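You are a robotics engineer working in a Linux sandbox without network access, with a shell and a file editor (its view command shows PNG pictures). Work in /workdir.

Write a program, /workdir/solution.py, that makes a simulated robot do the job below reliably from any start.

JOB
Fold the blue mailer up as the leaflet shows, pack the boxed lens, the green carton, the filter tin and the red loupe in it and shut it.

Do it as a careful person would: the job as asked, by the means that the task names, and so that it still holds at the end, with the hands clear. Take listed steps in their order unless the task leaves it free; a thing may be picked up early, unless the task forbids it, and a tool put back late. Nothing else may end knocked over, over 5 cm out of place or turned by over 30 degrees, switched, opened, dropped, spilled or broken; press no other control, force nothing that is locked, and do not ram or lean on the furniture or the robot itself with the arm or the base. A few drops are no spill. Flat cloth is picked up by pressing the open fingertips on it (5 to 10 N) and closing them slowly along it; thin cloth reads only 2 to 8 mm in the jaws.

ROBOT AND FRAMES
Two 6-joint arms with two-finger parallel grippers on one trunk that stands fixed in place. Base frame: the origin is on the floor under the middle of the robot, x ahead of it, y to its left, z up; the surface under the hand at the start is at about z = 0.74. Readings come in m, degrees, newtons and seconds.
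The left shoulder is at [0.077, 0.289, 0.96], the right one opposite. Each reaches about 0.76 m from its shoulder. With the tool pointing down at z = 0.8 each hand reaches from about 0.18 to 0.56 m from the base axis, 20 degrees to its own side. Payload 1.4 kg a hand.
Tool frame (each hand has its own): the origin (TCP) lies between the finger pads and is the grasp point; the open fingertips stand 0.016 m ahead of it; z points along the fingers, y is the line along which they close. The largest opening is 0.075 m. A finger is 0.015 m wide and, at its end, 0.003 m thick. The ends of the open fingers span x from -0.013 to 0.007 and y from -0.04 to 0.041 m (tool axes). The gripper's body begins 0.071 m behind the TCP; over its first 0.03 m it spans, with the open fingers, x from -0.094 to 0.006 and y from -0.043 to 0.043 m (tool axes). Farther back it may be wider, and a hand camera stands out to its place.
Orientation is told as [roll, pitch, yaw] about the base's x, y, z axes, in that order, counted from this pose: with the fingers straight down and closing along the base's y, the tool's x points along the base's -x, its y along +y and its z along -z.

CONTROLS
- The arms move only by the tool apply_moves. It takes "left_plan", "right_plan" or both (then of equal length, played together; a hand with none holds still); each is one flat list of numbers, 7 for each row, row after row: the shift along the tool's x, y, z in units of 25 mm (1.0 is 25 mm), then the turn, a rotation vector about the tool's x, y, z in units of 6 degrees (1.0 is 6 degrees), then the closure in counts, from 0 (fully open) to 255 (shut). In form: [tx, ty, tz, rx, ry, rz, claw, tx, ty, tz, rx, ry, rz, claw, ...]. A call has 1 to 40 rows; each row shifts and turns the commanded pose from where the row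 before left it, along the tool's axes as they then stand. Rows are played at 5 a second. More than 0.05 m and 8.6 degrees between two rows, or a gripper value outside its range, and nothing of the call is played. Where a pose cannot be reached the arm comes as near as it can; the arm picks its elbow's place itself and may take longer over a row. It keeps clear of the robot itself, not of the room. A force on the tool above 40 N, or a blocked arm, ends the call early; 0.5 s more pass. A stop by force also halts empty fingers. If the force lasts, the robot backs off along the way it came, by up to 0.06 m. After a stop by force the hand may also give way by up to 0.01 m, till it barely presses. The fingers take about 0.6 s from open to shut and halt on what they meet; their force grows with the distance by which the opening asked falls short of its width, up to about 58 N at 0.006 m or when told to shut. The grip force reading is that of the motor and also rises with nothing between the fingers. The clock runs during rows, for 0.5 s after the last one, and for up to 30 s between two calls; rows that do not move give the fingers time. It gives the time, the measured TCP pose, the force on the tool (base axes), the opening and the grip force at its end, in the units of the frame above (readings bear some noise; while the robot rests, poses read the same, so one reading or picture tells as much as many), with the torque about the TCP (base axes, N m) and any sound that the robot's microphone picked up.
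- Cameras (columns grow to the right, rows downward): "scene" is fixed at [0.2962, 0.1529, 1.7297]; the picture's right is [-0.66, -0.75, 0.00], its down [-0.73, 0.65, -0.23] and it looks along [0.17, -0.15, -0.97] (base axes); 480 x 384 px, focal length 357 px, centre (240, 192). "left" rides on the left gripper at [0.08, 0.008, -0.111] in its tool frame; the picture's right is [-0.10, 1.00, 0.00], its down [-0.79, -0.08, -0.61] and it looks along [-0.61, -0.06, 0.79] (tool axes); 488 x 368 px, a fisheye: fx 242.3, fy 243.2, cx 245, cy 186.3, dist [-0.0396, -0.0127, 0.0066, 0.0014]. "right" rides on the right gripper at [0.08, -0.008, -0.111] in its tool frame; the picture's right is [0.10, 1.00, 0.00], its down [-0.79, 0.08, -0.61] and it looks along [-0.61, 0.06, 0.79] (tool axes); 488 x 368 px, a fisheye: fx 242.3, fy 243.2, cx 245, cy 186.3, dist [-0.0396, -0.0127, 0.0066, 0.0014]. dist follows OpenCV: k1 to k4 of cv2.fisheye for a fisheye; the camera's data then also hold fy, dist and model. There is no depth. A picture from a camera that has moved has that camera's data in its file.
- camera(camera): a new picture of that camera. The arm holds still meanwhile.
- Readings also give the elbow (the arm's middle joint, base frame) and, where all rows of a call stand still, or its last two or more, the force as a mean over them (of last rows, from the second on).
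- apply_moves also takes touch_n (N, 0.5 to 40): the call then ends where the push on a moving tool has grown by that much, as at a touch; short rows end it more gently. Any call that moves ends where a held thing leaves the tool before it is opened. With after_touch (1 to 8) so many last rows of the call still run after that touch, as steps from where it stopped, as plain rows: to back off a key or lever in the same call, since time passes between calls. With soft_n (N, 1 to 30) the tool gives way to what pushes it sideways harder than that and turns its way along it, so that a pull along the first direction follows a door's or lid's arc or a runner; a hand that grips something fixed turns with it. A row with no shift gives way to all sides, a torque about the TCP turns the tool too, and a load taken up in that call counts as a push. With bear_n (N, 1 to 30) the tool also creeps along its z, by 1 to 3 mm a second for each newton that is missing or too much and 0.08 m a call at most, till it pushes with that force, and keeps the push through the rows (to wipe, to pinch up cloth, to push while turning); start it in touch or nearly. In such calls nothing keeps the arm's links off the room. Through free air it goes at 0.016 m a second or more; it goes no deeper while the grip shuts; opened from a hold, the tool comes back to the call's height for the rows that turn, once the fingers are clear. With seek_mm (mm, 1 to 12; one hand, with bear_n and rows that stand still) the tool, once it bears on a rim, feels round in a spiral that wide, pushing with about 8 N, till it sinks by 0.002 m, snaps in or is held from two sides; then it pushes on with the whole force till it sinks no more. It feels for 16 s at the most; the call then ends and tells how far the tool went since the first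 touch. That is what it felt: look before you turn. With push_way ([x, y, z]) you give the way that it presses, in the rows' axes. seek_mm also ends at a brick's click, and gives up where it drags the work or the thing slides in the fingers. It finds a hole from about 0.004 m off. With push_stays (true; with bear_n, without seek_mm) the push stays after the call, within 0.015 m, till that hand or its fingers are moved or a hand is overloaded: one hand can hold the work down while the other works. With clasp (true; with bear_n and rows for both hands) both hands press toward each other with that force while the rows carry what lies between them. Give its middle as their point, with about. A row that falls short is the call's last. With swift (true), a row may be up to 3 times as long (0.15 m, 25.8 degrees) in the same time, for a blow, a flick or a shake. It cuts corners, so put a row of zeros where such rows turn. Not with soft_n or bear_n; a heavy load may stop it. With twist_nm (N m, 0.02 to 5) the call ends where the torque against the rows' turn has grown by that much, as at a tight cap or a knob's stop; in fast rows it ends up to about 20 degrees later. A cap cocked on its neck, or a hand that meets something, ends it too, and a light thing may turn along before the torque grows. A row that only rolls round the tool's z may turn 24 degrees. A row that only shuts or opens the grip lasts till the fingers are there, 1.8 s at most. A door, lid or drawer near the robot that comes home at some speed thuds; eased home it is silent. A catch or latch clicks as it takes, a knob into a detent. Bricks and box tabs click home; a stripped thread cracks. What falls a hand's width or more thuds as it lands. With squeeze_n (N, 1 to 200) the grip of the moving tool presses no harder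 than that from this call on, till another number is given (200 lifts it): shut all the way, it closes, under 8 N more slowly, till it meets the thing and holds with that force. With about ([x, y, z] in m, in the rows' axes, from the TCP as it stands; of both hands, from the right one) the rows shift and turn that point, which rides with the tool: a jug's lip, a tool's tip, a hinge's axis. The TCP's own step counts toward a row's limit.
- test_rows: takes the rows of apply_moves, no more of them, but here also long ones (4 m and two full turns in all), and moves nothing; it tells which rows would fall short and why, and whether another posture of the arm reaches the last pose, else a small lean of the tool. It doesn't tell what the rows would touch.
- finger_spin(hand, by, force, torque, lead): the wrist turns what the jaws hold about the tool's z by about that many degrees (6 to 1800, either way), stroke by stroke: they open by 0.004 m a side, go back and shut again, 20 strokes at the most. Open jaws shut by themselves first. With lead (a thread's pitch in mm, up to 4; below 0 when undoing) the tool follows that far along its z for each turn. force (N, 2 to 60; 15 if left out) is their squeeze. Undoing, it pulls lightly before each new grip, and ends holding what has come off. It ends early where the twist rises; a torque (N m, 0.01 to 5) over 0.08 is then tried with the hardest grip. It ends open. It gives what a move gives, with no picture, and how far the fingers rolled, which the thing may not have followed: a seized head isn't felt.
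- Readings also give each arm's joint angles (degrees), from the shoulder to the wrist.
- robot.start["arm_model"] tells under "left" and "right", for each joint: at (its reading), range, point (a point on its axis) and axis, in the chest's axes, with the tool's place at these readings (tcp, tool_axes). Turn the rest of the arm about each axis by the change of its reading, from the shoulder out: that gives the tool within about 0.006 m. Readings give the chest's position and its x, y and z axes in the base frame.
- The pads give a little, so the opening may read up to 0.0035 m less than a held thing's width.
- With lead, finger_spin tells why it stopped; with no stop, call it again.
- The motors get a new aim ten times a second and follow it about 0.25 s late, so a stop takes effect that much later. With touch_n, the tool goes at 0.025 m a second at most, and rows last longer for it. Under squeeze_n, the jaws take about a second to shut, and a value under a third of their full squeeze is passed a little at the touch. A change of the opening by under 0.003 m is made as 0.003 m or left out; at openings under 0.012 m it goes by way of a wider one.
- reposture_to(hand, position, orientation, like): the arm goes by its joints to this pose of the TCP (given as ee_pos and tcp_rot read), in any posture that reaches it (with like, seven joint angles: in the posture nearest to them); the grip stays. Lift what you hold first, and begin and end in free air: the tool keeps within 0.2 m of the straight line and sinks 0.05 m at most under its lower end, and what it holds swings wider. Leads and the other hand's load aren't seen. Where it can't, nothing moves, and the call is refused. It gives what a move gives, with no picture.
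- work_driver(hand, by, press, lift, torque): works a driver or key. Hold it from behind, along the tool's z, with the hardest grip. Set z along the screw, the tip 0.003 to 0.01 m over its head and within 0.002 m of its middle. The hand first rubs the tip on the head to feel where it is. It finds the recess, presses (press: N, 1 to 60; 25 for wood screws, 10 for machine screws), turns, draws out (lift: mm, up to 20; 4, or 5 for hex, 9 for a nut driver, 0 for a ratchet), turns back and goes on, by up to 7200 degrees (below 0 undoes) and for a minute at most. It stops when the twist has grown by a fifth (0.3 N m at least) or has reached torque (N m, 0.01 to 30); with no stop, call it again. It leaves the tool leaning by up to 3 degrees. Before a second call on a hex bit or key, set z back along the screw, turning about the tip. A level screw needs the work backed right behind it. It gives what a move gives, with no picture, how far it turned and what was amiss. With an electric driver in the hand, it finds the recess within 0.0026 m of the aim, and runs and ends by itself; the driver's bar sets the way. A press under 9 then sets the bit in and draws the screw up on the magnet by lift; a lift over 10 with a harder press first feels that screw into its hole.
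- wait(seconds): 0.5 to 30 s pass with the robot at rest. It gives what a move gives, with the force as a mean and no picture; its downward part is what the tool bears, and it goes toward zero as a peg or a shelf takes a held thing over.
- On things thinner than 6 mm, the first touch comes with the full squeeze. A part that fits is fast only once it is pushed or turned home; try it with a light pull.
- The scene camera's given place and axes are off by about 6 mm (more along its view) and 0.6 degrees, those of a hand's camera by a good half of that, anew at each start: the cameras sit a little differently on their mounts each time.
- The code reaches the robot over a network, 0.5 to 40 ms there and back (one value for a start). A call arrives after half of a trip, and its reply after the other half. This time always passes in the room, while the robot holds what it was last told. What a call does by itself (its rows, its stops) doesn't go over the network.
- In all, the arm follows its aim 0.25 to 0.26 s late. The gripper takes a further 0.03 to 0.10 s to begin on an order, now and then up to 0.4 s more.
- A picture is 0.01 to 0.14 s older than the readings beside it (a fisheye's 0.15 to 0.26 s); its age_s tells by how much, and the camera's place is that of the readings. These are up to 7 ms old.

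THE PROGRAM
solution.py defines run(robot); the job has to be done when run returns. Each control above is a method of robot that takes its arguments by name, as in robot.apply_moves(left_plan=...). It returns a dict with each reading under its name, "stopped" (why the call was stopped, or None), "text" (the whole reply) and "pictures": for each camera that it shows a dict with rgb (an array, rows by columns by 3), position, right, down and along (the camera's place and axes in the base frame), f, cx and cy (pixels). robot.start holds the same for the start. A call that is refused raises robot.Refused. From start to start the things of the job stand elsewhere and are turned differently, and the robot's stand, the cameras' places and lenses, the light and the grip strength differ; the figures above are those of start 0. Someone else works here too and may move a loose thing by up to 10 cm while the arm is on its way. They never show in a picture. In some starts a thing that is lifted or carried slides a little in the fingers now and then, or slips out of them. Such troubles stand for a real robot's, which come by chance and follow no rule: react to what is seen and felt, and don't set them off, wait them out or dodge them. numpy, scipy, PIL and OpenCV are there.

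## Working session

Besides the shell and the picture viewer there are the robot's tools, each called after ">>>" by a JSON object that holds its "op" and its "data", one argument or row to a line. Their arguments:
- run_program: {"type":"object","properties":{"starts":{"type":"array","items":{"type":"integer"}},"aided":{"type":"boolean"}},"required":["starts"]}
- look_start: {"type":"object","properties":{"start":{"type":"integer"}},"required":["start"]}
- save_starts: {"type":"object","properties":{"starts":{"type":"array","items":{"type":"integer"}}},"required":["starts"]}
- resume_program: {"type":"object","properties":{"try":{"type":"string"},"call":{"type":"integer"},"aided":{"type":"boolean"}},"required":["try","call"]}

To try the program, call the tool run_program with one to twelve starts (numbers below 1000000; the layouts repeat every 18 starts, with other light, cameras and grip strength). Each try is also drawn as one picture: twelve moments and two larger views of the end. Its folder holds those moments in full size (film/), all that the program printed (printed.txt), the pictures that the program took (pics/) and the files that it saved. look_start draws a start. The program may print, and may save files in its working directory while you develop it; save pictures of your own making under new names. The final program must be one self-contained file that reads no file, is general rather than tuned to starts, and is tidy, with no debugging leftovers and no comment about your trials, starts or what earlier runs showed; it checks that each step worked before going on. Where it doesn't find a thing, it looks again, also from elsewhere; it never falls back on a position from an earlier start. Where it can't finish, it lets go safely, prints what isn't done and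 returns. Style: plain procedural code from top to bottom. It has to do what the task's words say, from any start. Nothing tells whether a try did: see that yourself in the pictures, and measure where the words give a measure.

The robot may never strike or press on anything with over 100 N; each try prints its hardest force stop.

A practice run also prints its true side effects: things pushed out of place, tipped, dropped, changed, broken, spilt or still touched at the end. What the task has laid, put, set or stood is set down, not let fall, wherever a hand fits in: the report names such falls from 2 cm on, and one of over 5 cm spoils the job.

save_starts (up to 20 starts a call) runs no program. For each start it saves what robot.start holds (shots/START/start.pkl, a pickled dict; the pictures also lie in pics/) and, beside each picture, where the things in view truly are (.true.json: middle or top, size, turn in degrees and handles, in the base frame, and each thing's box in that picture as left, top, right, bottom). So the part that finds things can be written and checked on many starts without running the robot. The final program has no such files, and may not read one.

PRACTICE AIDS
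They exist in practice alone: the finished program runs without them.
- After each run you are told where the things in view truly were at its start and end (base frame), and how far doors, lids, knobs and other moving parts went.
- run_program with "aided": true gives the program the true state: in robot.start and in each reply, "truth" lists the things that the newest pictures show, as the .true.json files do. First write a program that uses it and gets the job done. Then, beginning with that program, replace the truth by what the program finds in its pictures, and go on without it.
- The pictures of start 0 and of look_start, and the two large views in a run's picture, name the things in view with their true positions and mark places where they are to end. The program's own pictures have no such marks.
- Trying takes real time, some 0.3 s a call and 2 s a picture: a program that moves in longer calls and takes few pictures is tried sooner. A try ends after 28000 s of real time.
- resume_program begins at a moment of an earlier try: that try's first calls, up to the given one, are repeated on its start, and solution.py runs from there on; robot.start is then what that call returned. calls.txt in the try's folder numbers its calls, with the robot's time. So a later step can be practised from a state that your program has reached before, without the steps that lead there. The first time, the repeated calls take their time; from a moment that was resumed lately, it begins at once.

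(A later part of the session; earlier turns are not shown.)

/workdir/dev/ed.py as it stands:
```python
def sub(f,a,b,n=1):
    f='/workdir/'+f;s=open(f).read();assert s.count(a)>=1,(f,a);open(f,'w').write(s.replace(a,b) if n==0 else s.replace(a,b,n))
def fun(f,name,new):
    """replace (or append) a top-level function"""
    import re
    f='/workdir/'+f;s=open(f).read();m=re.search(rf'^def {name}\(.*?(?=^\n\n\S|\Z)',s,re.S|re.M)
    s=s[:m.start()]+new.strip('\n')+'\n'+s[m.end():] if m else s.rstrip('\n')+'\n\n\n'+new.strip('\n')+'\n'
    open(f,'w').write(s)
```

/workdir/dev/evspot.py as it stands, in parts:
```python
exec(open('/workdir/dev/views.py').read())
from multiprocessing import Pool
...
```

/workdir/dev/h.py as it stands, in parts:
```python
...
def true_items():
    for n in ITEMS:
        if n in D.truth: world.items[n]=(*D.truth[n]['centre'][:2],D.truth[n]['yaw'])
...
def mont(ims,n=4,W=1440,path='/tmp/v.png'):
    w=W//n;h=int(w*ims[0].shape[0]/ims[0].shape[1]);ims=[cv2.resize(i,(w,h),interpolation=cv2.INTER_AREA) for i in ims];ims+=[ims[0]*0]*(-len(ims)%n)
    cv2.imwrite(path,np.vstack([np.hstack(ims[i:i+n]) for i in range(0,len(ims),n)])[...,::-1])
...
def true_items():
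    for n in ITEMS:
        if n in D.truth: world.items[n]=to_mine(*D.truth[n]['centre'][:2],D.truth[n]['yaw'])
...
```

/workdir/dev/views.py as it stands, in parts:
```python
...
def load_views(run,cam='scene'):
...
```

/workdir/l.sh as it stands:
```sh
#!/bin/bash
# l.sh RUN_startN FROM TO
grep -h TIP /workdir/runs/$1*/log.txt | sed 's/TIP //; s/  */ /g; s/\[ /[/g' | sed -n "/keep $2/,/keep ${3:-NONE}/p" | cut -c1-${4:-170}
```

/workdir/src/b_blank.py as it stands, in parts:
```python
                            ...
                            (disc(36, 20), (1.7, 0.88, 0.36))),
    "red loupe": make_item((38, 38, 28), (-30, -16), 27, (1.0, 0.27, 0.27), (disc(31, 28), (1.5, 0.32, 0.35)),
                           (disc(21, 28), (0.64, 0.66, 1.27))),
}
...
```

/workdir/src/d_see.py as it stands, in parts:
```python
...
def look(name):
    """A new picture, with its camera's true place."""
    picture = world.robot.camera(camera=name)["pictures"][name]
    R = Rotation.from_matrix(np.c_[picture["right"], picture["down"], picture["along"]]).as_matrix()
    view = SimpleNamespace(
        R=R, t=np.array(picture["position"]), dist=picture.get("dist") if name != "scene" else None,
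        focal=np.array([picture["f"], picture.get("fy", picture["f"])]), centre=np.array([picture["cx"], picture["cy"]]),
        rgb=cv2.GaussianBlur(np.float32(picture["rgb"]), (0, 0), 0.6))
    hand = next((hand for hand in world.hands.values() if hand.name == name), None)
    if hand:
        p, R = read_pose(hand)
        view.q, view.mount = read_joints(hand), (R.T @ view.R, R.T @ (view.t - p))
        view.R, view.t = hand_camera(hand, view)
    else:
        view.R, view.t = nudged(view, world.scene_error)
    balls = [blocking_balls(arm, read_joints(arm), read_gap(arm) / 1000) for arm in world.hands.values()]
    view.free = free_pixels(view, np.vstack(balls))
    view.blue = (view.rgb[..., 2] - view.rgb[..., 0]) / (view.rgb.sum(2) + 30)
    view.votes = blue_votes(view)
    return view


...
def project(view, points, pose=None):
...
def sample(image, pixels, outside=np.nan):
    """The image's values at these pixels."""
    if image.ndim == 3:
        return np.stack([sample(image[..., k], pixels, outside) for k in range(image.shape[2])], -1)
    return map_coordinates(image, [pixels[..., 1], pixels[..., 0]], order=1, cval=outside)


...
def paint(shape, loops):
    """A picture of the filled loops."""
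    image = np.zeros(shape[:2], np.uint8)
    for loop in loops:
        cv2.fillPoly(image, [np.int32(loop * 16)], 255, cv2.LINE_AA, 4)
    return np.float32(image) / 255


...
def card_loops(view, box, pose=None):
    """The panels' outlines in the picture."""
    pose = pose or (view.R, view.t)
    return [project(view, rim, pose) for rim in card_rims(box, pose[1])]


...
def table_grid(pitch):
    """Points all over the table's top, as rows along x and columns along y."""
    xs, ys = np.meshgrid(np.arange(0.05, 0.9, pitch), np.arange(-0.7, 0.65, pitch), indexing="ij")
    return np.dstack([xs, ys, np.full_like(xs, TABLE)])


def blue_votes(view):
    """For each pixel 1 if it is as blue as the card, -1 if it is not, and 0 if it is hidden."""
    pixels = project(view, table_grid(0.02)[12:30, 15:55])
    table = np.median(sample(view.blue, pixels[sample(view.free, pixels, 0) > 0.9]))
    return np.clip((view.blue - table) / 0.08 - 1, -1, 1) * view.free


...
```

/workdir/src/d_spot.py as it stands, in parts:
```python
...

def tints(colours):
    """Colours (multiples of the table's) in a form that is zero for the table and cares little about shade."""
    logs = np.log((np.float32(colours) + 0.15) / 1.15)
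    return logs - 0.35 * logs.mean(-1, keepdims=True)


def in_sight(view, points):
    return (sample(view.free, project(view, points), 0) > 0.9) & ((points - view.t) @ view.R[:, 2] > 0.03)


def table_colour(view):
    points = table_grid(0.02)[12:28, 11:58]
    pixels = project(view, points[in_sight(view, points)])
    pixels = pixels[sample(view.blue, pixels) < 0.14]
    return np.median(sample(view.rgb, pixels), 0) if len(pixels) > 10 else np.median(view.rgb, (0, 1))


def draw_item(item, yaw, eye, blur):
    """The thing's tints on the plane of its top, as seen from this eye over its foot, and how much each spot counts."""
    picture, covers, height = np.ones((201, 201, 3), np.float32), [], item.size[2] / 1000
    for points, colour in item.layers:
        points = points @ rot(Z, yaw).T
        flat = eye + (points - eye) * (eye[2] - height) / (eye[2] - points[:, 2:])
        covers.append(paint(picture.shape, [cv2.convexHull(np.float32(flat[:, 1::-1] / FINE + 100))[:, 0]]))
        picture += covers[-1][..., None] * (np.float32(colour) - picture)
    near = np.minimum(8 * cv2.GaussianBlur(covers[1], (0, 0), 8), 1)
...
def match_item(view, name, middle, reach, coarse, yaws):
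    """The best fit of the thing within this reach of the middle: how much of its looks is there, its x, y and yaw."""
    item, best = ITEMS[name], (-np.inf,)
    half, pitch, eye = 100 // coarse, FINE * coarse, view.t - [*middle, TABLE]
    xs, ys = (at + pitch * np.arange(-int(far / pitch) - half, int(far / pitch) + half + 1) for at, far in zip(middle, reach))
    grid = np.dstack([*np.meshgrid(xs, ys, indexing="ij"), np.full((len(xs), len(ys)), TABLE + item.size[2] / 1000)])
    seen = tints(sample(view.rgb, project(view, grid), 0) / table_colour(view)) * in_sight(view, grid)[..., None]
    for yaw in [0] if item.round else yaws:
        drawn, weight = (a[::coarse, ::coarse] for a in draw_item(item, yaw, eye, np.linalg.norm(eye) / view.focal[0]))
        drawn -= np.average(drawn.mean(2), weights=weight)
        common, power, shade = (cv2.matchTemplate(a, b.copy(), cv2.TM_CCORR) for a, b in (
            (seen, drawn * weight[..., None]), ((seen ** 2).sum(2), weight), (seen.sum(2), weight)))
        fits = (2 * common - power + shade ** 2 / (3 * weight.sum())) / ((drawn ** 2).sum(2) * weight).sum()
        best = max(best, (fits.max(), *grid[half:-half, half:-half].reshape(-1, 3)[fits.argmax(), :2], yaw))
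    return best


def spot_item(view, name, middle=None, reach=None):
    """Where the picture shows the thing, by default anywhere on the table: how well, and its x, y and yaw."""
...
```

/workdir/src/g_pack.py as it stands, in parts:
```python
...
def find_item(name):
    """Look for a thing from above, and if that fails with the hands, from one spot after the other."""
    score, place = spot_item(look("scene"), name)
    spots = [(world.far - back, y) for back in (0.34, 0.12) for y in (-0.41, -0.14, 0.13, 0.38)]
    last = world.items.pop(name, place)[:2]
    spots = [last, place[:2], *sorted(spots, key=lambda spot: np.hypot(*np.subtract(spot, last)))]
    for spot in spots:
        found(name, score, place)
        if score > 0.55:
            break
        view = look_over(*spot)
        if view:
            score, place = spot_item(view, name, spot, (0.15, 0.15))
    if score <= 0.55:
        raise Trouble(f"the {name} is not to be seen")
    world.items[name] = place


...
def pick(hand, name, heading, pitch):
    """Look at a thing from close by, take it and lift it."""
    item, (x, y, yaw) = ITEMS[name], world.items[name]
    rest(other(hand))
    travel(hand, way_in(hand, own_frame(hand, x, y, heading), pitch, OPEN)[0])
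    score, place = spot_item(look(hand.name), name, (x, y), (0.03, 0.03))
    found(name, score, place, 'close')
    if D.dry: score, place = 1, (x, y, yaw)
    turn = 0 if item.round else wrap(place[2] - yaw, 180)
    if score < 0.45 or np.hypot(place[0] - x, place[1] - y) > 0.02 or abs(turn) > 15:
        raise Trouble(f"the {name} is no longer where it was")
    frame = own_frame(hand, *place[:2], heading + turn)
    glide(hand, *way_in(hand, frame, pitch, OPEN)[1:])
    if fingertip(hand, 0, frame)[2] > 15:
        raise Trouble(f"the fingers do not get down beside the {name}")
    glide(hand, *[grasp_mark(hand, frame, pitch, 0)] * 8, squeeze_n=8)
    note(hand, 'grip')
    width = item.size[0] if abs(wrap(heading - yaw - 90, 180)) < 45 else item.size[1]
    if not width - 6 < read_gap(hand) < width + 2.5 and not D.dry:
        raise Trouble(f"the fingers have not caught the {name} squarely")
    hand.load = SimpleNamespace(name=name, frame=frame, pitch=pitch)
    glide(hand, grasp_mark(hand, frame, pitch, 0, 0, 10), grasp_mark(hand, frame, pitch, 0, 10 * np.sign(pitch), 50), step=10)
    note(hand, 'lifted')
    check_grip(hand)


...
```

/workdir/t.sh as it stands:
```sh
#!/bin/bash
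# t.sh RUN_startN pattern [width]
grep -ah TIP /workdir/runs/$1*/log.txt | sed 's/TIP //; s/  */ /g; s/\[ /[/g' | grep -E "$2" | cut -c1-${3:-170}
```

View /tmp/v.png

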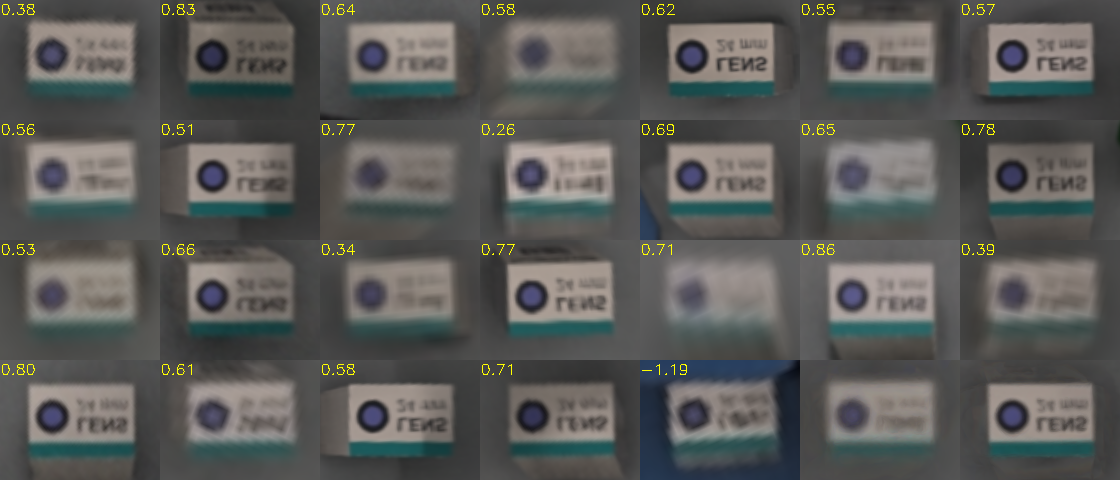

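```bash
cd /workdir; cat > /tmp/e.py <<'E'
import sys;sys.path.insert(0,'/workdir/dev')
from ed import *
f='src/d_spot.py'
fun(f,'tints','''def tints(colours):
    """Colours (multiples of the table's) in a form that is zero for the table and cares little about shade."""
    logs = np.log((np.float32(colours) + 0.15) / 1.15)
    light = logs.mean(-1, keepdims=True)
    return logs - light + 0.65 * np.maximum(light, 0.3 * light)
''')
fun(f,'table_colour','''def tinted(view, points):
    """The tints at these points, but zero where they are hidden or have the card's colour."""
    grid = table_grid(0.02)[12:28, 11:58]
    pixels = project(view, grid[in_sight(view, grid)])
    table, card = (sample(view.rgb, pixels[sample(view.votes, pixels) * sign > 0]) for sign in (-1, 1))
    table = np.median(table if len(table) > 10 else view.rgb.reshape(-1, 3), 0)
    seen = tints(sample(view.rgb, project(view, points), 0) / table) * in_sight(view, points)[..., None]
    if len(card) > 10:
        seen *= 1 - np.exp(-((seen - tints(np.median(card, 0) / table)) ** 2).sum(-1, keepdims=True) / 0.03)
    return seen
''')
sub(f,'''    seen = tints(sample(view.rgb, project(view, grid), 0) / table_colour(view)) * in_sight(view, grid)[..., None]
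''','''    seen = cv2.GaussianBlur(tinted(view, grid), (0, 0), 0.0012 / pitch)
''')
sub(f,'''draw_item(item, yaw, eye, np.linalg.norm(eye) / view.focal[0]))''','''draw_item(item, yaw, eye, blur))''')
sub(f,'''    for yaw in [0] if item.round else yaws:''','''    blur = np.hypot(0.0012, 0.85 * np.linalg.norm(eye) / view.focal[0])
    for yaw in [0] if item.round else yaws:''')
sub(f,'''        fits = (2 * common - power + shade ** 2 / (3 * weight.sum())) / ((drawn ** 2).sum(2) * weight).sum()
''','''        strength = common / ((drawn ** 2).sum(2) * weight).sum()
        fits = common * np.abs(strength) / (power - shade ** 2 / (3 * weight.sum()) + 1e-3)
        fits *= np.minimum(np.minimum(np.abs(strength) / 0.8, 1), 1.6 / np.maximum(strength, 1))
''')
E
python3 /tmp/e.py; sed -i 's/^        if not hasattr(v,.votes.): v.votes=blue_votes(v)/        v.votes=blue_votes(v)/' dev/evspot.py; time python3 dev/evspot.py
```

```text
scene d lens 15 low 0.58 0.64 0.67 0.73 0.76 med 0.79 | false 0.33 0.32 0.31 | err 4 3 3 yaw 2 1 ('106_start24', 149)
scene carton 19 low 0.75 0.84 0.84 0.85 0.86 med 0.91 | false 0.27 0.24 0.06 | err 11 3 2 yaw 2 2 ('110_start38', 149)
scene er tin 13 low 0.87 0.89 0.93 0.93 0.93 med 0.94 | false 0.45 0.34 0.30 | err 4 3 3 yaw 0 0 ('106_start20', 148)
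scene  loupe 11 low 0.65 0.75 0.78 0.82 0.85 med 0.85 | false 0.09 0.08 0.08 | err 2 2 1 yaw 0 0 ('106_start24', 149)
close d lens 15 low 0.40 0.75 0.76 0.77 0.81 med 0.86 | false 0.26 0.19 0.18 | err 3 3 3 yaw 1 1 ('110_start25', 183)
close carton 17 low 0.72 0.89 0.90 0.91 0.91 med 0.94 | false 0.04 0.04 0.02 | err 5 3 3 yaw 2 2 ('110_start38', 177)
close er tin 12 low 0.94 0.95 0.95 0.95 0.95 med 0.96 | false 0.50 0.35 0.33 | err 3 3 3 yaw 0 0 ('106_start21', 171)
close  loupe 12 low 0.56 0.69 0.70 0.71 0.72 med 0.83 | false 0.05 0.05 0.05 | err 4 3 3 yaw 0 0 ('106_start21', 180)
hand d lens 15 low 0.74 0.79 0.82 0.82 0.85 med 0.88 | false 0.21 0.19 0.19 | err 4 4 3 yaw 1 1 ('110_start25', 157)
hand carton 15 low 0.84 0.87 0.88 0.89 0.90 med 0.93 | false 0.21 0.02 0.02 | err 3 3 3 yaw 2 2 ('106_start20', 162)
hand er tin 15 low 0.91 0.92 0.94 0.94 0.94 med 0.95 | false 0.54 0.52 0.48 | err 5 5 4 yaw 0 0 ('106_start19', 150)
hand  loupe 13 low 0.62 0.62 0.63 0.65 0.67 med 0.72 | false 0.06 0.06 0.06 | err 3 3 2 yaw 0 0 ('110_start42', 663)
real	3m9.888s
user	5m51.894s
sys	0m3.072s
```

```bash
cd /workdir; cat > /tmp/e.py <<'E'
import sys;sys.path.insert(0,'/workdir/dev')
from ed import *
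f='src/d_spot.py'
fun(f,'tinted','''def tinted(view, points):
    """The tints at these points, but zero where they are hidden or show the card."""
    grid = table_grid(0.02)[12:28, 11:58]
    pixels = project(view, grid[in_sight(view, grid)])
    table = sample(view.rgb, pixels[sample(view.votes, pixels) < 0])
    table = np.median(table if len(table) > 10 else view.rgb.reshape(-1, 3), 0)
    card = cv2.dilate(paint(view.rgb.shape, card_loops(view, world.box)), np.ones((7, 7))) * np.clip(view.votes + 0.7, 0, 1)
    pixels = project(view, points)
    return tints(sample(view.rgb, pixels, 0) / table) * (in_sight(view, points) * (1 - sample(card, pixels, 0)))[..., None]
''')
E
python3 /tmp/e.py; time python3 dev/evspot.py
```

```text
scene d lens 15 low 0.60 0.64 0.69 0.73 0.77 med 0.82 | false 0.37 0.37 0.36 | err 4 3 3 yaw 2 2 ('106_start24', 149)
scene carton 19 low 0.75 0.84 0.84 0.85 0.86 med 0.91 | false 0.29 0.27 0.06 | err 11 3 2 yaw 2 2 ('110_start38', 149)
scene er tin 13 low 0.87 0.89 0.93 0.93 0.93 med 0.94 | false 0.45 0.34 0.29 | err 4 3 3 yaw 0 0 ('106_start20', 148)
scene  loupe 11 low 0.68 0.76 0.78 0.84 0.87 med 0.87 | false 0.09 0.09 0.08 | err 2 2 1 yaw 0 0 ('106_start24', 149)
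close d lens 15 low 0.39 0.75 0.81 0.82 0.82 med 0.87 | false 0.26 0.20 0.18 | err 3 3 3 yaw 1 1 ('110_start25', 183)
close carton 17 low 0.72 0.89 0.90 0.91 0.91 med 0.94 | false 0.04 0.04 0.02 | err 5 3 3 yaw 2 2 ('110_start38', 177)
close er tin 12 low 0.94 0.95 0.95 0.95 0.95 med 0.96 | false 0.50 0.34 0.33 | err 3 3 3 yaw 0 0 ('106_start21', 171)
close  loupe 12 low 0.58 0.72 0.73 0.74 0.75 med 0.83 | false 0.05 0.05 0.05 | err 4 4 3 yaw 0 0 ('106_start21', 180)
hand d lens 15 low 0.79 0.83 0.84 0.85 0.86 med 0.90 | false 0.22 0.20 0.20 | err 4 4 3 yaw 1 1 ('110_start25', 157)
hand carton 15 low 0.84 0.87 0.88 0.89 0.90 med 0.93 | false 0.22 0.02 0.02 | err 3 3 3 yaw 2 2 ('106_start20', 162)
hand er tin 15 low 0.91 0.92 0.94 0.94 0.94 med 0.95 | false 0.54 0.52 0.48 | err 5 5 4 yaw 0 0 ('106_start19', 150)
hand  loupe 13 low 0.62 0.63 0.65 0.65 0.70 med 0.76 | false 0.06 0.06 0.06 | err 3 3 2 yaw 0 0 ('110_start42', 663)
real	3m9.615s
user	5m58.290s
sys	0m2.017s
```

```bash
cd /workdir; cat > /tmp/a.py <<'E'
exec(open('/workdir/dev/views.py').read())
ims=[]
for run,n,name in (('110_start25',183,'boxed lens'),('106_start21',180,'red loupe'),('110_start42',663,'red loupe'),('106_start24',149,'red loupe')):
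    v=[v for v in load_views(run,cam=None) if v.n==n][0];v.votes=blue_votes(v);world.box=v.prior;t=v.true_items[name];item=ITEMS[name]
    s,p=spot_item(v,name,t[:2],(.01,.01));eye=v.t-[*p[:2],TABLE]
    xs,ys=(a+FINE*np.arange(-100,101) for a in p[:2]);grid=np.dstack([*np.meshgrid(xs,ys,indexing='ij'),np.full((201,201),TABLE+item.size[2]/1e3)])
    seen=cv2.GaussianBlur(tinted(v,grid),(0,0),2.4);d,w=draw_item(item,p[2],eye,np.hypot(.0012,.85*np.linalg.norm(eye)/v.focal[0]))
    dd=d-np.average(d.mean(2),weights=w);c=(seen*dd*w[...,None]).sum();print(name,s,'strength',c/(dd**2*w[...,None]).sum())
    ims+=[np.uint8(np.clip(sample(v.rgb,project(v,grid),0)*1.3,0,255))]+[np.uint8(np.clip(128+a*w[...,None]*150,0,255)) for a in (seen,d)]
mont(ims,6,1200)
E
python3 /tmp/a.py
```

```text
boxed lens 0.3860193 strength 1.1090873
red loupe 0.5833292 strength 0.6060752
red loupe 0.61724234 strength 0.5866553
red loupe 0.67718846 strength 0.5988957
```

View /tmp/v.png

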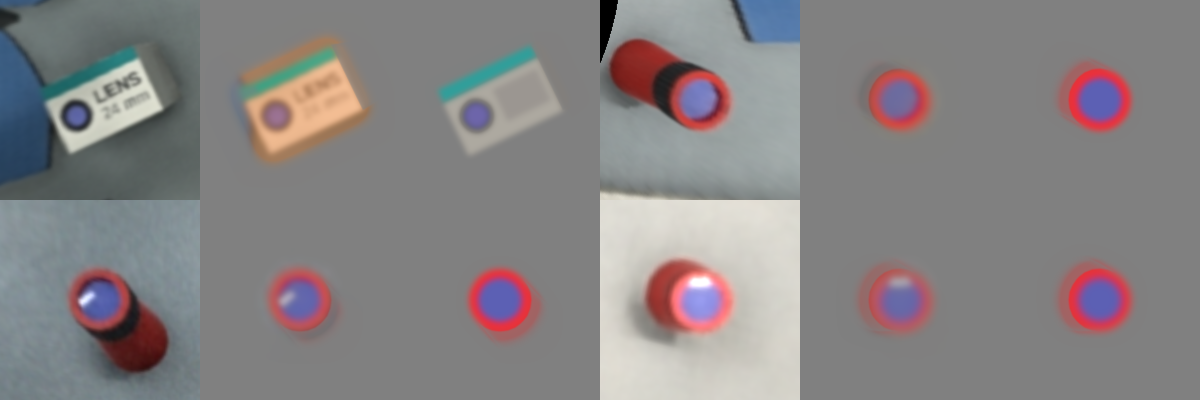

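```bash
cd /workdir; cat > /tmp/a.py <<'E'
exec(open('/workdir/dev/views.py').read())
T=[]
for run in [r.split('/')[-2] for r in sorted(glob.glob('/workdir/runs/1[01]*/keep_MeasuArms.pkl'))]:
    got=set()
    for v in load_views(run,cam=None):
        if v.cam in got or not v.prior: continue
        g=table_grid(0.02)[12:30,15:55];px=project(v,g[in_sight(v,g)]);c=sample(paint(v.rgb.shape,card_loops(v,v.prior)),px)>.5;b=sample(v.blue,px)
        if c.sum()>20 and (~c).sum()>20: got.add(v.cam);T.append((np.median(b[~c]),np.median(b[c])))
T=np.array(T);print(len(T),np.sort(T[:,0])[[0,1,-3,-2,-1]],np.sort(T[:,1])[[0,1,2,-1]])
E
python3 /tmp/a.py
```

```text
42 [-0.059 -0.02   0.049  0.053  0.054] [0.139 0.175 0.175 0.246]
```

```bash
cd /workdir; cat > /tmp/e.py <<'E'
import sys;sys.path.insert(0,'/workdir/dev')
from ed import *
fun('src/d_see.py','blue_votes','''def in_sight(view, points):
    return (sample(view.free, project(view, points), 0) > 0.9) & ((points - view.t) @ view.R[:, 2] > 0.03)


def table_colour(view):
    points = table_grid(0.02)[12:28, 11:58]
    pixels = project(view, points[in_sight(view, points)])
    pixels = pixels[sample(view.blue, pixels) < 0.11]
    return np.median(sample(view.rgb, pixels), 0) if len(pixels) > 10 else np.full(3, view.rgb.mean())


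def blueness(rgb):
    return (rgb[..., 2] - rgb[..., 0]) / (rgb.sum(-1) + 30)


def blue_votes(view):
    """For each pixel 1 if it is as blue as the card, -1 if it is not, and 0 if it is hidden."""
    return np.clip((view.blue - blueness(table_colour(view))) / 0.08 - 1, -1, 1) * view.free
''')
sub('src/d_see.py','(view.rgb[..., 2] - view.rgb[..., 0]) / (view.rgb.sum(2) + 30)\n    view.votes','blueness(view.rgb)\n    view.votes')
f='src/d_spot.py'
s=open(f).read();a=s.index('def in_sight');b=s.index('def tinted');open(f,'w').write(s[:a]+s[b:])
fun(f,'tinted','''def tinted(view, points):
    """The tints at these points, but zero where they are hidden or show the card."""
    card = cv2.dilate(paint(view.rgb.shape, card_loops(view, world.box)), np.ones((7, 7))) * np.clip(view.votes + 0.7, 0, 1)
    pixels = project(view, points)
    shown = in_sight(view, points) * (1 - sample(card, pixels, 0))
    return tints(sample(view.rgb, pixels, 0) / table_colour(view)) * shown[..., None]
''')
sub('src/b_blank.py','(1.5, 0.32, 0.35)','(1.4, 0.42, 0.45)')
sub('src/b_blank.py','(0.64, 0.66, 1.27)','(0.75, 0.76, 1.25)')
sub('src/b_blank.py','(1.0, 0.27, 0.27)','(0.9, 0.35, 0.35)')
E
cd /workdir; python3 /tmp/e.py; time python3 dev/evspot.py; cat src/e_start.py
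```

```text
scene d lens 15 low 0.60 0.64 0.69 0.73 0.77 med 0.82 | false 0.37 0.37 0.36 | err 4 3 3 yaw 2 2 ('106_start24', 149)
scene carton 19 low 0.75 0.84 0.84 0.84 0.86 med 0.91 | false 0.29 0.26 0.06 | err 11 3 2 yaw 2 2 ('110_start38', 149)
scene er tin 13 low 0.87 0.89 0.93 0.93 0.93 med 0.94 | false 0.45 0.34 0.29 | err 4 3 3 yaw 0 0 ('106_start20', 148)
scene  loupe 11 low 0.86 0.95 0.95 0.96 0.96 med 0.96 | false 0.11 0.11 0.10 | err 3 3 2 yaw 0 0 ('106_start24', 149)
close d lens 15 low 0.75 0.82 0.82 0.83 0.84 med 0.87 | false 0.26 0.20 0.18 | err 3 3 3 yaw 1 1 ('110_start37', 674)
close carton 17 low 0.71 0.89 0.90 0.90 0.90 med 0.94 | false 0.04 0.03 0.02 | err 5 3 3 yaw 2 2 ('110_start38', 177)
close er tin 12 low 0.94 0.95 0.95 0.95 0.95 med 0.96 | false 0.50 0.34 0.33 | err 3 3 3 yaw 0 0 ('106_start21', 171)
close  loupe 12 low 0.77 0.91 0.92 0.92 0.93 med 0.94 | false 0.07 0.06 0.06 | err 4 3 3 yaw 0 0 ('106_start21', 180)
hand d lens 15 low 0.79 0.83 0.83 0.85 0.86 med 0.90 | false 0.22 0.20 0.20 | err 4 4 3 yaw 1 1 ('110_start25', 157)
hand carton 15 low 0.84 0.87 0.88 0.89 0.90 med 0.93 | false 0.22 0.04 0.03 | err 3 3 3 yaw 2 2 ('106_start20', 162)
hand er tin 15 low 0.91 0.92 0.94 0.94 0.94 med 0.95 | false 0.52 0.48 0.45 | err 5 5 4 yaw 0 0 ('106_start19', 150)
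hand  loupe 13 low 0.80 0.81 0.84 0.90 0.92 med 0.93 | false 0.07 0.07 0.07 | err 4 3 3 yaw 0 0 ('110_start42', 663)
# ---------------------------------------------------------------- measuring the arms

def choose_rest(hand, view):
    """A waiting pose in which the arm leaves the scene camera a view of the work."""
    work = np.array([(x, y, TABLE) for x in np.linspace(0.2, 0.6, 5) for y in np.linspace(-0.27, 0.27, 7)])
    poses = []
    for out in range(15, 76, 15):
        frame = own_frame(hand, 0.06, 0.3 * hand.side, out * hand.side)
        pose = mark(hand, (0, 250, 170), (0, 10, 0), frame=frame)[:2]
        free = sample(free_pixels(view, blocking_balls(hand, true_solve(hand, *pose)[0], 0)), project(view, work), 0)
        poses.append((free.sum() - out / 15, pose))
    hand.rest = max(poses, key=lambda pose: pose[0])[1]


def survey_poses(hand, count):
    """Poses all over the work place from which the hand's camera sees the flat mailer, in a short order."""
    chance, around, poses = np.random.default_rng(1), obstacles(hand), []
    middle = card_points(world.box).mean(0)
    for _ in range(3000):
        place = chance.uniform((-80, 290, 55), (220, 500, 150))
        tool = chance.uniform((-30, -15, -30), (110, 50, 50))
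        pose = mark(hand, place, tool, OPEN, frame=own_frame(hand))
        toward = pose[1].T @ (middle - pose[0]) - [0.08, 0, -0.111]
        if len(poses) < count and toward @ [-0.61, 0, 0.79] > 0.65 * np.linalg.norm(toward):
            q, miss = true_solve(hand, *pose[:2])
            if miss < 1e-4 and joint_margin(hand.arm, q) > 8 and clearance(hand, q, OPEN / 1000, around) > 0.025:
                poses.append((q, pose))
    q, order = hand.q, []
    while poses:
        q, pose = poses.pop(np.argmin([np.linalg.norm((q - pose[0]) * SWEEP) for pose in poses]))
        order.append(pose)
    return order


def fit_camera(view, spread, reaches):
    """How far the camera is off, to judge by the flat mailer's outline."""
    return fit_outline(view, lambda x: (world.box, nudged(view, x)), np.repeat(spread, 3), reaches)


def survey(hand):
    """Pictures of the flat mailer from many poses, each with the camera's pose that it shows."""
    views, lags = [], [FRICTION_BAND] * 6
    for pose in survey_poses(hand, 20):
        travel(hand, pose)
        glide(hand, pose)
        view = look(hand.name)
        lags.append((solve(hand.arm, *hand.sent, hand.q)[0] - view.q) * hand.trail)
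        error, covariance, hits, share = fit_camera(view, (3.0, 10.0), (30, 30, 20, 12, 8, 5, 3, 3))
        log('view', hits, round(share, 2), error)
        if hits > 60 and share > 0.6:
            view.shown = nudged(view, error)
            view.weight = np.linalg.cholesky(np.linalg.inv(covariance + np.diag(np.repeat([0.15, 0.6], 3) ** 2))).T
            views.append(view)
    hand.friction = np.mean(lags, 0)
    rest(hand)
    return views


def calibrate(views):
    """Fit both arms and the mailer's place to the surveys."""
    origin = np.array([world.box["x"], world.box["y"], 0])

    def errors(x):
        turn, shift, rows = rot(Z, x[2]), np.r_[x[:2], 0], []
        for hand, terms in zip(world.hands.values(), x[3:].reshape(2, -1)):
            hand.true = bent_arm(hand.arm, terms)
            for view in views[hand.name]:
                R, t = hand_camera(hand, view)
                off = np.r_[np.degrees(rotvec(turn @ view.shown[0] @ R.T)), (turn @ (view.shown[1] - origin) + origin + shift - t) * 1000]
                rows.append(view.weight @ off)
        return np.concatenate(rows)

    spread = np.r_[0.012, 0.012, 1, BEND_SPREAD, BEND_SPREAD]
    x = descend(errors, descend(errors, 0 * spread, spread, 2)[0], spread, 2, 2.5)[0]
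    misfit = np.median(np.abs(errors(x)))
    log('TIP cal', round(misfit, 2), [len(v) for v in views.values()], x[:3], x[3:9].round(1), x[63:69].round(1))
    for name, change in zip(("x", "y", "yaw"), x):
        world.box[name] += change
    for hand in world.hands.values():
        hand.aim = true_pose(hand, hand.q)
    return misfit


def feel_level(hand):
    """Touch the flat card in a few places to learn at what height the fingertips meet the table."""
    spots = [R @ PANELS[name].rim.mean(0) + t for name, (R, t) in panel_poses(world.box).items() if "top" not in name]
    spots.sort(key=lambda spot: np.hypot(spot[0] - 0.39, spot[1] - 0.06 * hand.side))
    around, heights = obstacles(hand), []
    for spot, tool in zip(spots, itertools.cycle([(0, 15, 35), (40, 35, 0), (0, 15, 10)])):
        frame = own_frame(hand, *spot[:2])
        high, low = (mark(hand, (0, 0, z), tool, force=(0, 0, -load), frame=frame) for z, load in ((35, 0), (2, 5)))
        if len(heights) < 3 and min(ease(hand, [high], around), ease(hand, [low]) - 15) > 15:
            travel(hand, high)
            glide(hand, (*low[:3], high[3]), low)
            heights.append(fingertip(hand, 0, frame)[2] - 3.5)
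            glide(hand, high, step=12)
    hand.level += np.median(heights or [0]) / 1000
    log('TIP level', np.round(heights, 1), hand.friction.round(2))
    rest(hand)


def measure_robot():
    """Find the flat mailer, and use its known outline to measure the arms and the cameras."""
    view = look("scene")
    for hand in world.hands.values():
        choose_rest(hand, view)
        rest(hand)
    view = look("scene")
    world.box, share = fit_mailer(view, search_mailer(view, dict.fromkeys(PANELS, 0)), {})
    world.far = find_leaflet(view)
    calibrate({hand.name: survey(hand) for hand in world.hands.values()})
    set_gauge()
    world.scene_error, _, hits, share = fit_camera(look("scene"), (0.6, 6.0), (8, 5, 3, 2))
    log('TIP scene', world.scene_error.round(1), hits, round(share, 2))
    for hand in world.hands.values():
        feel_level(hand)
real	3m18.107s
user	6m3.205s
sys	0m1.927s
```

```bash
cd /workdir; sed -i 's/if score > 0.55:/if score > 0.6:/; s/if score <= 0.55:/if score <= 0.6:/; s/if score < 0.45 or/if score < 0.55 or/' src/g_pack.py; sed -n '/^def fold_back_ear/,/^def twist_wing/p' src/f_fold.py
```

```text
def fold_back_ear(hand):
    angle = world.box["back"]
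    hold_lid(other(hand))
    travel(hand, mark(hand, (175, 128, 60), (3, 10, 50)))
    glide(hand, mark(hand, (140, 125, 18), (8, 8, 52)), step=12)
    turn_ear(hand, 1, [(-65, (10, 5, 54)), (-30, (10, 0, 56)), (0, (0, 0, 56)), (30, (-5, 5, 56)), (60, (-10, 10, 56)),
                       (90, (-20, 15, 56)), (120, (-25, 22, 56)), (150, (-30, 30, 54)), (173, (-25, 42, 52))])
    world.box["bear" + hand.letter] = 90
    rest(hand)
    leave_lid(other(hand), angle)
    confirm("bear" + hand.letter, 0, back=2)


def fold_front_ear(hand):
    hold_front(other(hand))
    travel(hand, mark(hand, (102, -106, 80), (60, 40, -5)))
    turn_ear(hand, -1, [(-68, (60, 40, -5)), (-35, (54, 42, -5)), (0, (48, 45, 0)), (30, (42, 45, 10)), (60, (38, 42, 22)),
                        (90, (30, 35, 32)), (120, (20, 25, 40)), (150, (5, 15, 42)), (173, (0, 12, 42))])
    world.box["fear" + hand.letter] = 90
    rest(hand)
    leave_front(other(hand))
    confirm("fear" + hand.letter, -38, back=2)


def at_lid(hand, out, angle, gap, force=(0, 0, 0)):
    """A mark on the lid, with the back wall folded by this angle, or so many mm farther out along the fingers."""
    up, aside = polar(out, 68)
    v, z = polar(104 + up, angle)
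    return mark(hand, (69 + aside, 59 + v, z), (90, 68, 0), gap, force=force)


def hold_lid(hand, push=0, load=12):
    """Take the lid from the side and hold the back wall upright: if it leans, its ear stands too high for the side wall."""
    angle = world.box["back"]
    travel(hand, at_lid(hand, 95, angle, 65))
    glide(hand, at_lid(hand, 0, angle, 65), step=12)
    pinch(hand, at_lid(hand, 0, angle, 0))
    glide(hand, at_lid(hand, 0, 88, 0), at_lid(hand, 0, 88, 0, (-push, 0, -load)))
    world.box["back"] = 88
    note(hand, 'lid')


def leave_lid(hand, angle):
    """Let the back wall come back to about this angle, and let go."""
    glide(hand, at_lid(hand, 0, 88, 0), *[at_lid(hand, 0, angle, 50)] * 3)
    glide(hand, at_lid(hand, 95, angle, 50), step=12)
    world.box["back"] = angle
    rest(hand)


def at_side(hand, radius, angle, force=0, roll=42, gap=0, v=-8):
    """A mark for the inner fingertip under a side that is turned up by this angle."""
    cos, sin = polar(1, angle)
    place = (93 + radius * cos + 2 * sin, v, radius * sin + 2)
    return mark(hand, place, (0, 45 - 0.4 * roll, roll), gap, -1, (-force * sin, 0, force * cos))


def crease_side(hand):
    """Break the three creases of a side. The other hand lifts the mailer for the fingertips to get under it."""
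    hold_front(other(hand))
    travel(hand, at_side(hand, 150, 20, v=-25))
    hold_front(other(hand), 0, lift=24)
    follow(hand, at_side(hand, 138, 1.5, v=-25), at_side(hand, 112, 2, v=-25), at_side(hand, 110, 8, v=-22))
    hold_front(other(hand), 20, 3)
    follow(hand, at_side(hand, 106, 16, 1, v=-18), at_side(hand, 100, 32, 2, v=-12), at_side(hand, 96, 50, 2),
           at_side(hand, 94, 70, 2), at_side(hand, 94, 88, 2), at_side(hand, 94, 98, 3), at_side(hand, 94, 106, 4), most=6)
    glide(hand, *(at_side(hand, 94, angle) for angle in (90, 60, 30)), at_side(hand, 150, 25))
    note(hand, 'creased')
    outer = "outer" + hand.letter
    world.box.update({outer: 46, "top" + hand.letter: 9})
    rest(hand)
    leave_front(other(hand))
    confirm(outer, 0, back=2, **{outer: 6})
    demand(world.box[outer] > 30, "the side has sprung back")


def raise_side(hand):
    """Stand a creased side up with the inner fingertip, and open the hand meanwhile."""
    travel(hand, at_side(hand, 150, 15))
    glide(hand, at_side(hand, 110, 15), at_side(hand, 84, 30, 1))
    follow(hand, at_side(hand, 73, 48, 2, 42, 10), at_side(hand, 71, 66, 2, 36, 35), at_side(hand, 71, 80, 3, 30, 55), most=4)
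    glide(hand, at_side(hand, 71, 88, 3, 26, 55))
    note(hand, 'raised', -1)


def roll_side(hand, *stations):
    """Lead the inner fingertip over a side while the outer finger backs its outer wall. A station: place, roll, opening, force."""
    for u, v, z, roll, gap, force in stations:
        glide(hand, mark(hand, (u, v, z), (0, 45 - 0.4 * roll, roll), gap, -1, force))
        note(hand, (u, z), -1)


def fold_top(hand):
    """Fold the narrow top of a side first: the farther it is folded, the more readily the tabs go into their slots."""
    roll_side(hand, (92, -6, 73, 26, 55, (-8, 0, -3)), (89, -4, 73, 26, 55, (-9, 0, -5)), (83, 0, 69, 26, 52, (-6, 0, -8)),
              (78, 0, 61, 26, 45, (-3, 0, -9)), (75, -4, 65, 26, 42, (-1, 0, -2)))


def catch_side(hand):
    """Stand a side up again that has been rolled and has sprung open."""
    travel(hand, mark(hand, (125, -8, 110), (0, 28, 42), 70, -1))
    roll_side(hand, (112, -8, 80, 42, 70, (0, 0, 0)), (82, -8, 82, 36, 56, (-2, 0, 0)), (64, -10, 72, 28, 48, (-3, 0, 0)))


def lock_side(hand):
    """Pinch the wall, which brings its tabs over their slots. Then ease the grip and press on its top with the palm."""
    def palm(z, gap, load=0):
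        return mark(hand, (90 - max(gap - 16, 0) / 2, 28, z), (0, 51, 0), gap, force=(0, 1, -load), at=PALM)

    def squeeze(*stations):
        glide(hand, *(palm(*station) for station in stations for _ in range(3)), step=3)
        note(hand, stations[-1], 1)

    follow(hand, palm(24, 30))
    note(hand, 'palm', 1)
    squeeze((23, 22), (23, 17), (23, 12), (23, 6))
    for load in (12, 16, 20, 22):
        squeeze((20, 6), (18, 11))
        squeeze((13, 11, 4), (12, 11, 8), (12, 11, load))
        if not world.clicks:
            squeeze((12, 14, load), (12, 10, load))
        glide(hand, palm(12, 12, 3))
        if world.clicks:
            break
    glide(hand, *[palm(18, 20)] * 2, *[palm(22, 30)] * 2)
    glide(hand, shifted(hand, (0, -30, 16)), shifted(hand, (0, -50, 50)), shifted(hand, (20, -65, 90)), step=12)


def close_side(hand):
    """Roll a side over the ears into a double wall, and lock it."""
    outer, top, inner = (panel + hand.letter for panel in ("outer", "top", "inner"))
    if not world.troubled:
        world.clicks = 0
    if not world.clicks:
        hold_lid(other(hand), 2)
        if world.box[top] < 30:
            raise_side(hand)
            fold_top(hand)
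        else:
            catch_side(hand)
        world.box.update({outer: 65, top: 52, inner: 55})
        roll_side(hand, (60, -10, 63, 25, 45, (-2, 0, -2)), (56, -12, 48, 10, 44, (-1, 0, -4)), (58, -12, 38, 0, 40, (0, 0, -5)),
                  (62, -2, 28, 0, 36, (0, 2, -2)), (67, 12, 24, 0, 31, (0, 3, 0)))
        demand(fingertip(hand, -1)[2] < 32, "the inner wall does not go down")
        D.skip or lock_side(hand)
        rest(hand)
        leave_lid(other(hand), 87 if world.clicks else 80)
        demand(world.clicks, "the tabs have not clicked into their slots")
    world.box.update({outer: 90, top: 90, inner: 90})
    observe()


def at_wing(hand, radius, angle, z, tool, gap, finger=0, force=0, behind=0):
    """A mark on the arc of a wing, with the lid upright."""
    cos, sin = polar(1, angle)
    lean = z / np.tan(np.radians(world.box["back"]))
    place = (82 + radius * cos + behind * sin, 60 + lean - radius * sin + behind * cos, z)
    return mark(hand, place, tool, gap, finger, (-force * sin, -force * cos, 0))


def twist_wing(hand):
```

```bash
cd /workdir; ./l.sh 110_start40 CreasRightSide | cut -c1-150 | head -52; ./t.sh 110_start29 "retry|ODD" 330 | head -8
```

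```text
== keep CreasRightSide call 430 front=84 bearR=88
pinch 2.2
434 l lid [70 64 99] F [3 1 9] g2 o0 back=87 lid=3 X=383 Y=13
444 r raised [93 -10 77] F [2 0 -1] g54 o10 bearR=90 outerR=90 topR=9
445 r (92, 73) [85 -12 74] F [6 -3 4] g54 o9 fearR=97 bearR=106 topR=25 innerR=9
446 r (89, 73) [82 -11 72] F [6 -1 4] g54 o11 bearR=109 topR=35
447 r (83, 69) [77 -10 65] F [3 -1 7] g51 o10 topR=70
448 r (78, 61) [76 -10 60] F [4 -2 11] g45 o10 bearR=102 topR=87 innerR=12
449 r (75, 65) [74 -9 65] F [2 0 2] g42 o11 fearR=95 bearR=99 topR=78 innerR=6
450 r (60, 63) [57 -11 63] F [3 -1 3] g45 o11 bearR=97 topR=81
451 r (56, 48) [50 -14 47] F [0 -1 3] g45 o10 fearR=94 bearR=93 topR=91 innerR=21
452 r (58, 38) [56 -15 34] F [0 1 2] g39 o11 front=86 tuck=85 fearR=91 bearR=90 topR=98 innerR=37
453 r (62, 28) [59 -6 26] F [0 -3 2] g36 o11 innerR=44
454 r (67, 24) [65 11 25] F [0 -4 1] g31 o11 innerR=51
456 r palm [95 27 23] F [-2 -2 1] g31 o10 innerR=52 yaw=-86
457 r (23, 6) [95 28 24] F [2 -2 3] g16 o11 topR=77 innerR=91
458 r (18, 11) [95 27 22] F [3 -5 5] g15 o11 topR=75 innerR=95
459 r (12, 11, 12) [93 28 21] F [2 -10 19] g13 o11 topR=71 innerR=102
460 r (12, 10, 12) [93 27 15] F [2 -5 21] g12 o11 innerR=106
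462 r (18, 11) [95 27 16] F [0 -1 1] g11 o11 lid=5 innerR=109
463 r (12, 11, 16) [92 29 14] F [-1 -2 20] g11 o10 
464 r (12, 10, 16) [93 28 13] F [2 -4 21] g10 o10 topR=69
466 r (18, 11) [95 31 18] F [0 0 2] g11 o11 
467 r (12, 11, 20) [92 30 13] F [-1 -1 21] g11 o10 
468 r (12, 10, 20) [92 30 13] F [0 -3 24] g11 o11 
470 r (18, 11) [95 26 16] F [-1 -2 0] g11 o11 
471 r (12, 11, 22) [93 28 13] F [0 -3 26] g11 o10 
472 r (12, 10, 22) [94 27 12] F [1 -4 27] g10 o11 
retry LockRightSide call 479: the tabs have not clicked into their slots | demand:31 < demand:10 < close_side:374 < in_the_middle:38 l:[361. -70. 173.
seen 0.76 n0 x+4.1 y-0.7 yaw+0.8 front+6(84) topR-18(70) innerR-54(109)
pinch 2.2
486 l lid [68 63 104] F [3 -1 13] g2 o1 back=85 lid=5 X=386
488 r (112, 80) [110 -11 79] F [0 0 1] g70 o12 
489 r (82, 82) [75 -9 89] F [-1 1 -1] g55 o11 Y=11
490 r (64, 72) [52 -10 80] F [0 -1 -1] g48 o12 
491 r (60, 63) [58 -11 61] F [2 0 1] g46 o12 outerR=82 topR=57 innerR=64
492 r (56, 48) [55 -17 44] F [1 0 3] g42 o12 front=86 topR=53 innerR=75
493 r (58, 38) [63 -28 23] F [0 0 1] g40 o12 fearR=89 outerR=88 topR=67 innerR=87
494 r (62, 28) [60 -2 25] F [0 -1 2] g37 o12 innerR=81
495 r (67, 24) [67 20 29] F [1 -2 0] g30 o11 topR=69
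498 r palm [96 30 25] F [1 0 1] g30 o13 innerR=84
ODD 499 stopped in row 10 (right hand): the held thing left the tool; the commanded pose is now the measured one
501 r (23, 6) [92 32 26] F [-1 0 0] g9 o13 outerR=90 innerR=110
502 r (18, 11) [94 30 20] F [0 0 0] g11 o13 
503 r (12, 11, 12) [92 31 15] F [0 -1 13] g11 o13 
504 r (12, 10, 12) [92 32 15] F [2 -2 16] g10 o13 fearR=91
506 r (18, 11) [94 29 16] F [0 -1 0] g11 o14 
507 r (12, 11, 16) [91 30 15] F [-1 0 16] g11 o12 
508 r (12, 10, 16) [93 30 14] F [1 -2 18] g11 o13 
510 r (18, 11) [94 30 18] F [0 0 0] g11 o12 back=84 lid=7
511 r (12, 11, 20) [92 30 13] F [0 -3 22] g11 o12 
512 r (12, 10, 20) [92 30 14] F [2 -3 23] g10 o13 
retry ClearLens call 160: the boxed lens is no longer where it was | pick:78 < park:141 < clear_away:153 l:[271. -240. 56.] g75 r:[355. -83. 169.] g0 
ODD 545 stopped in row 5 (left hand): the force on the tool passed its limit at 46 N (the readings are from after the stop) (hand on the robot's body); the commanded pose is now the measured one
retry FoldLeftFrontEar call 545: the left arm was stopped: stopped in row 5 (left hand): the force on the tool passed its limit at 46 N (the readings are from after the stop) (hand on the robot's body); the commanded pose is now the measured one | send:101 < send:85 < glide:118 < turn_ear:220 < fold_front_ear:243 < in_the_middle
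ODD 559 left hand out of reach, approached as far as the arm can: row 1 (row 1: the arm would meet the robot's body; short by 0.005 m and 1.0 degrees)
retry FoldLeftFrontEar call 560: the left arm fell short of a pose | send:105 < send:85 < glide:118 < turn_ear:220 < fold_front_ear:243 < in_the_middle:38 l:[100. -107. 80.] g0 r:[30. -61. 22.] g2 
```

```bash
cd /workdir; cat > /tmp/a.py <<'E'
import re,glob
for f in sorted(glob.glob('/workdir/runs/1[01]*/log.txt')):
    if int(f.split('/')[-2][:3])<107: continue
    st={};n=0;side=None
    for l in open(f):
        for k,v in re.findall(r'\b(front|back|lid|fear[LR]|bear[LR]|top[LR]|inner[LR]|outer[LR])=(-?\d+)',l):
            if 'seen' not in l: st[k]=int(v)
        m=re.match(r'TIP \d+ (\w) (palm|\(12, 1\d, \d+\)) \[(.*?)\] F \[(.*?)\] g(\d+)',l)
        if m:
            s=m[1].upper()
            if m[2]=='palm': print('\n',f.split('/')[-2][4:],s,'f%d b%d'%(st['front'],st['back']),end=': ');n=0
            else:
                n+=1
                if n<7: print('[%s z%s g%s t%d i%d f%d b%d%s]'%(m[2][-3:-1],m[3].split()[2],m[5],st['top'+s],st['inner'+s],st['front'],st['back'],' CLICK'*('click' in l)),end='')
E
python3 /tmp/a.py | cut -c1-260
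```

```text
 start21 R f86 b87: 
 start21 R f86 b87: 
 start21 R f84 b87: 
 start26 R f91 b88: [12 z27 g15 t76 i92 f91 b88][12 z12 g10 t91 i89 f91 b88 CLICK]
 start26 L f91 b88: [12 z17 g12 t70 i107 f91 b88][12 z17 g11 t70 i107 f91 b88][16 z15 g11 t89 i91 f91 b88 CLICK]
 start28 R f86 b87: [12 z15 g11 t70 i110 f86 b89][12 z15 g10 t70 i110 f86 b89][16 z12 g10 t90 i91 f86 b89 CLICK]
 start28 L f90 b89: [12 z17 g11 t70 i110 f90 b89][12 z17 g11 t70 i110 f90 b89][16 z17 g11 t70 i108 f90 b89][16 z17 g9 t75 i106 f90 b89]
 start29 R f85 b87: [12 z17 g12 t70 i107 f85 b87][12 z16 g11 t70 i107 f85 b87][16 z16 g11 t70 i107 f85 b87][16 z16 g11 t70 i107 f85 b87][20 z11 g11 t91 i90 f85 b87 CLICK]
 start29 L f90 b87: [12 z16 g12 t69 i108 f90 b87][12 z16 g12 t69 i108 f90 b87][16 z16 g11 t69 i109 f90 b87][16 z16 g11 t69 i109 f90 b87][20 z17 g12 t69 i108 f90 b87][20 z17 g11 t69 i108 f90 b87]
 start37 R f85 b89: [12 z16 g8 t73 i107 f85 b89][12 z13 g10 t88 i93 f85 b89 CLICK]
 start37 L f90 b89: [12 z12 g11 t84 i96 f90 b89 CLICK]
 start40 R f86 b87: [12 z21 g13 t71 i102 f86 b87][12 z15 g12 t71 i106 f86 b87][16 z14 g11 t71 i109 f86 b87][16 z13 g10 t69 i109 f86 b87][20 z13 g11 t69 i109 f86 b87][20 z13 g11 t69 i109 f86 b87]
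 start40 R f86 b85: [12 z15 g11 t69 i110 f86 b85][12 z15 g10 t69 i110 f86 b85][16 z15 g11 t69 i110 f86 b85][16 z14 g11 t69 i110 f86 b85][20 z13 g11 t69 i110 f86 b84][20 z14 g10 t69 i110 f86 b84]
 start40 R f84 b85: [12 z15 g12 t70 i107 f84 b85][12 z17 g11 t70 i107 f84 b85][16 z15 g12 t70 i107 f84 b85][16 z14 g8 t70 i109 f84 b85][20 z13 g11 t70 i109 f84 b85][20 z13 g10 t70 i109 f84 b85]
 start42 R f86 b88: [12 z24 g16 t77 i91 f86 b88][12 z12 g10 t91 i89 f86 b90 CLICK]
 start42 L f90 b90: [12 z24 g17 t79 i88 f90 b90][12 z12 g10 t93 i88 f90 b90 CLICK]
```

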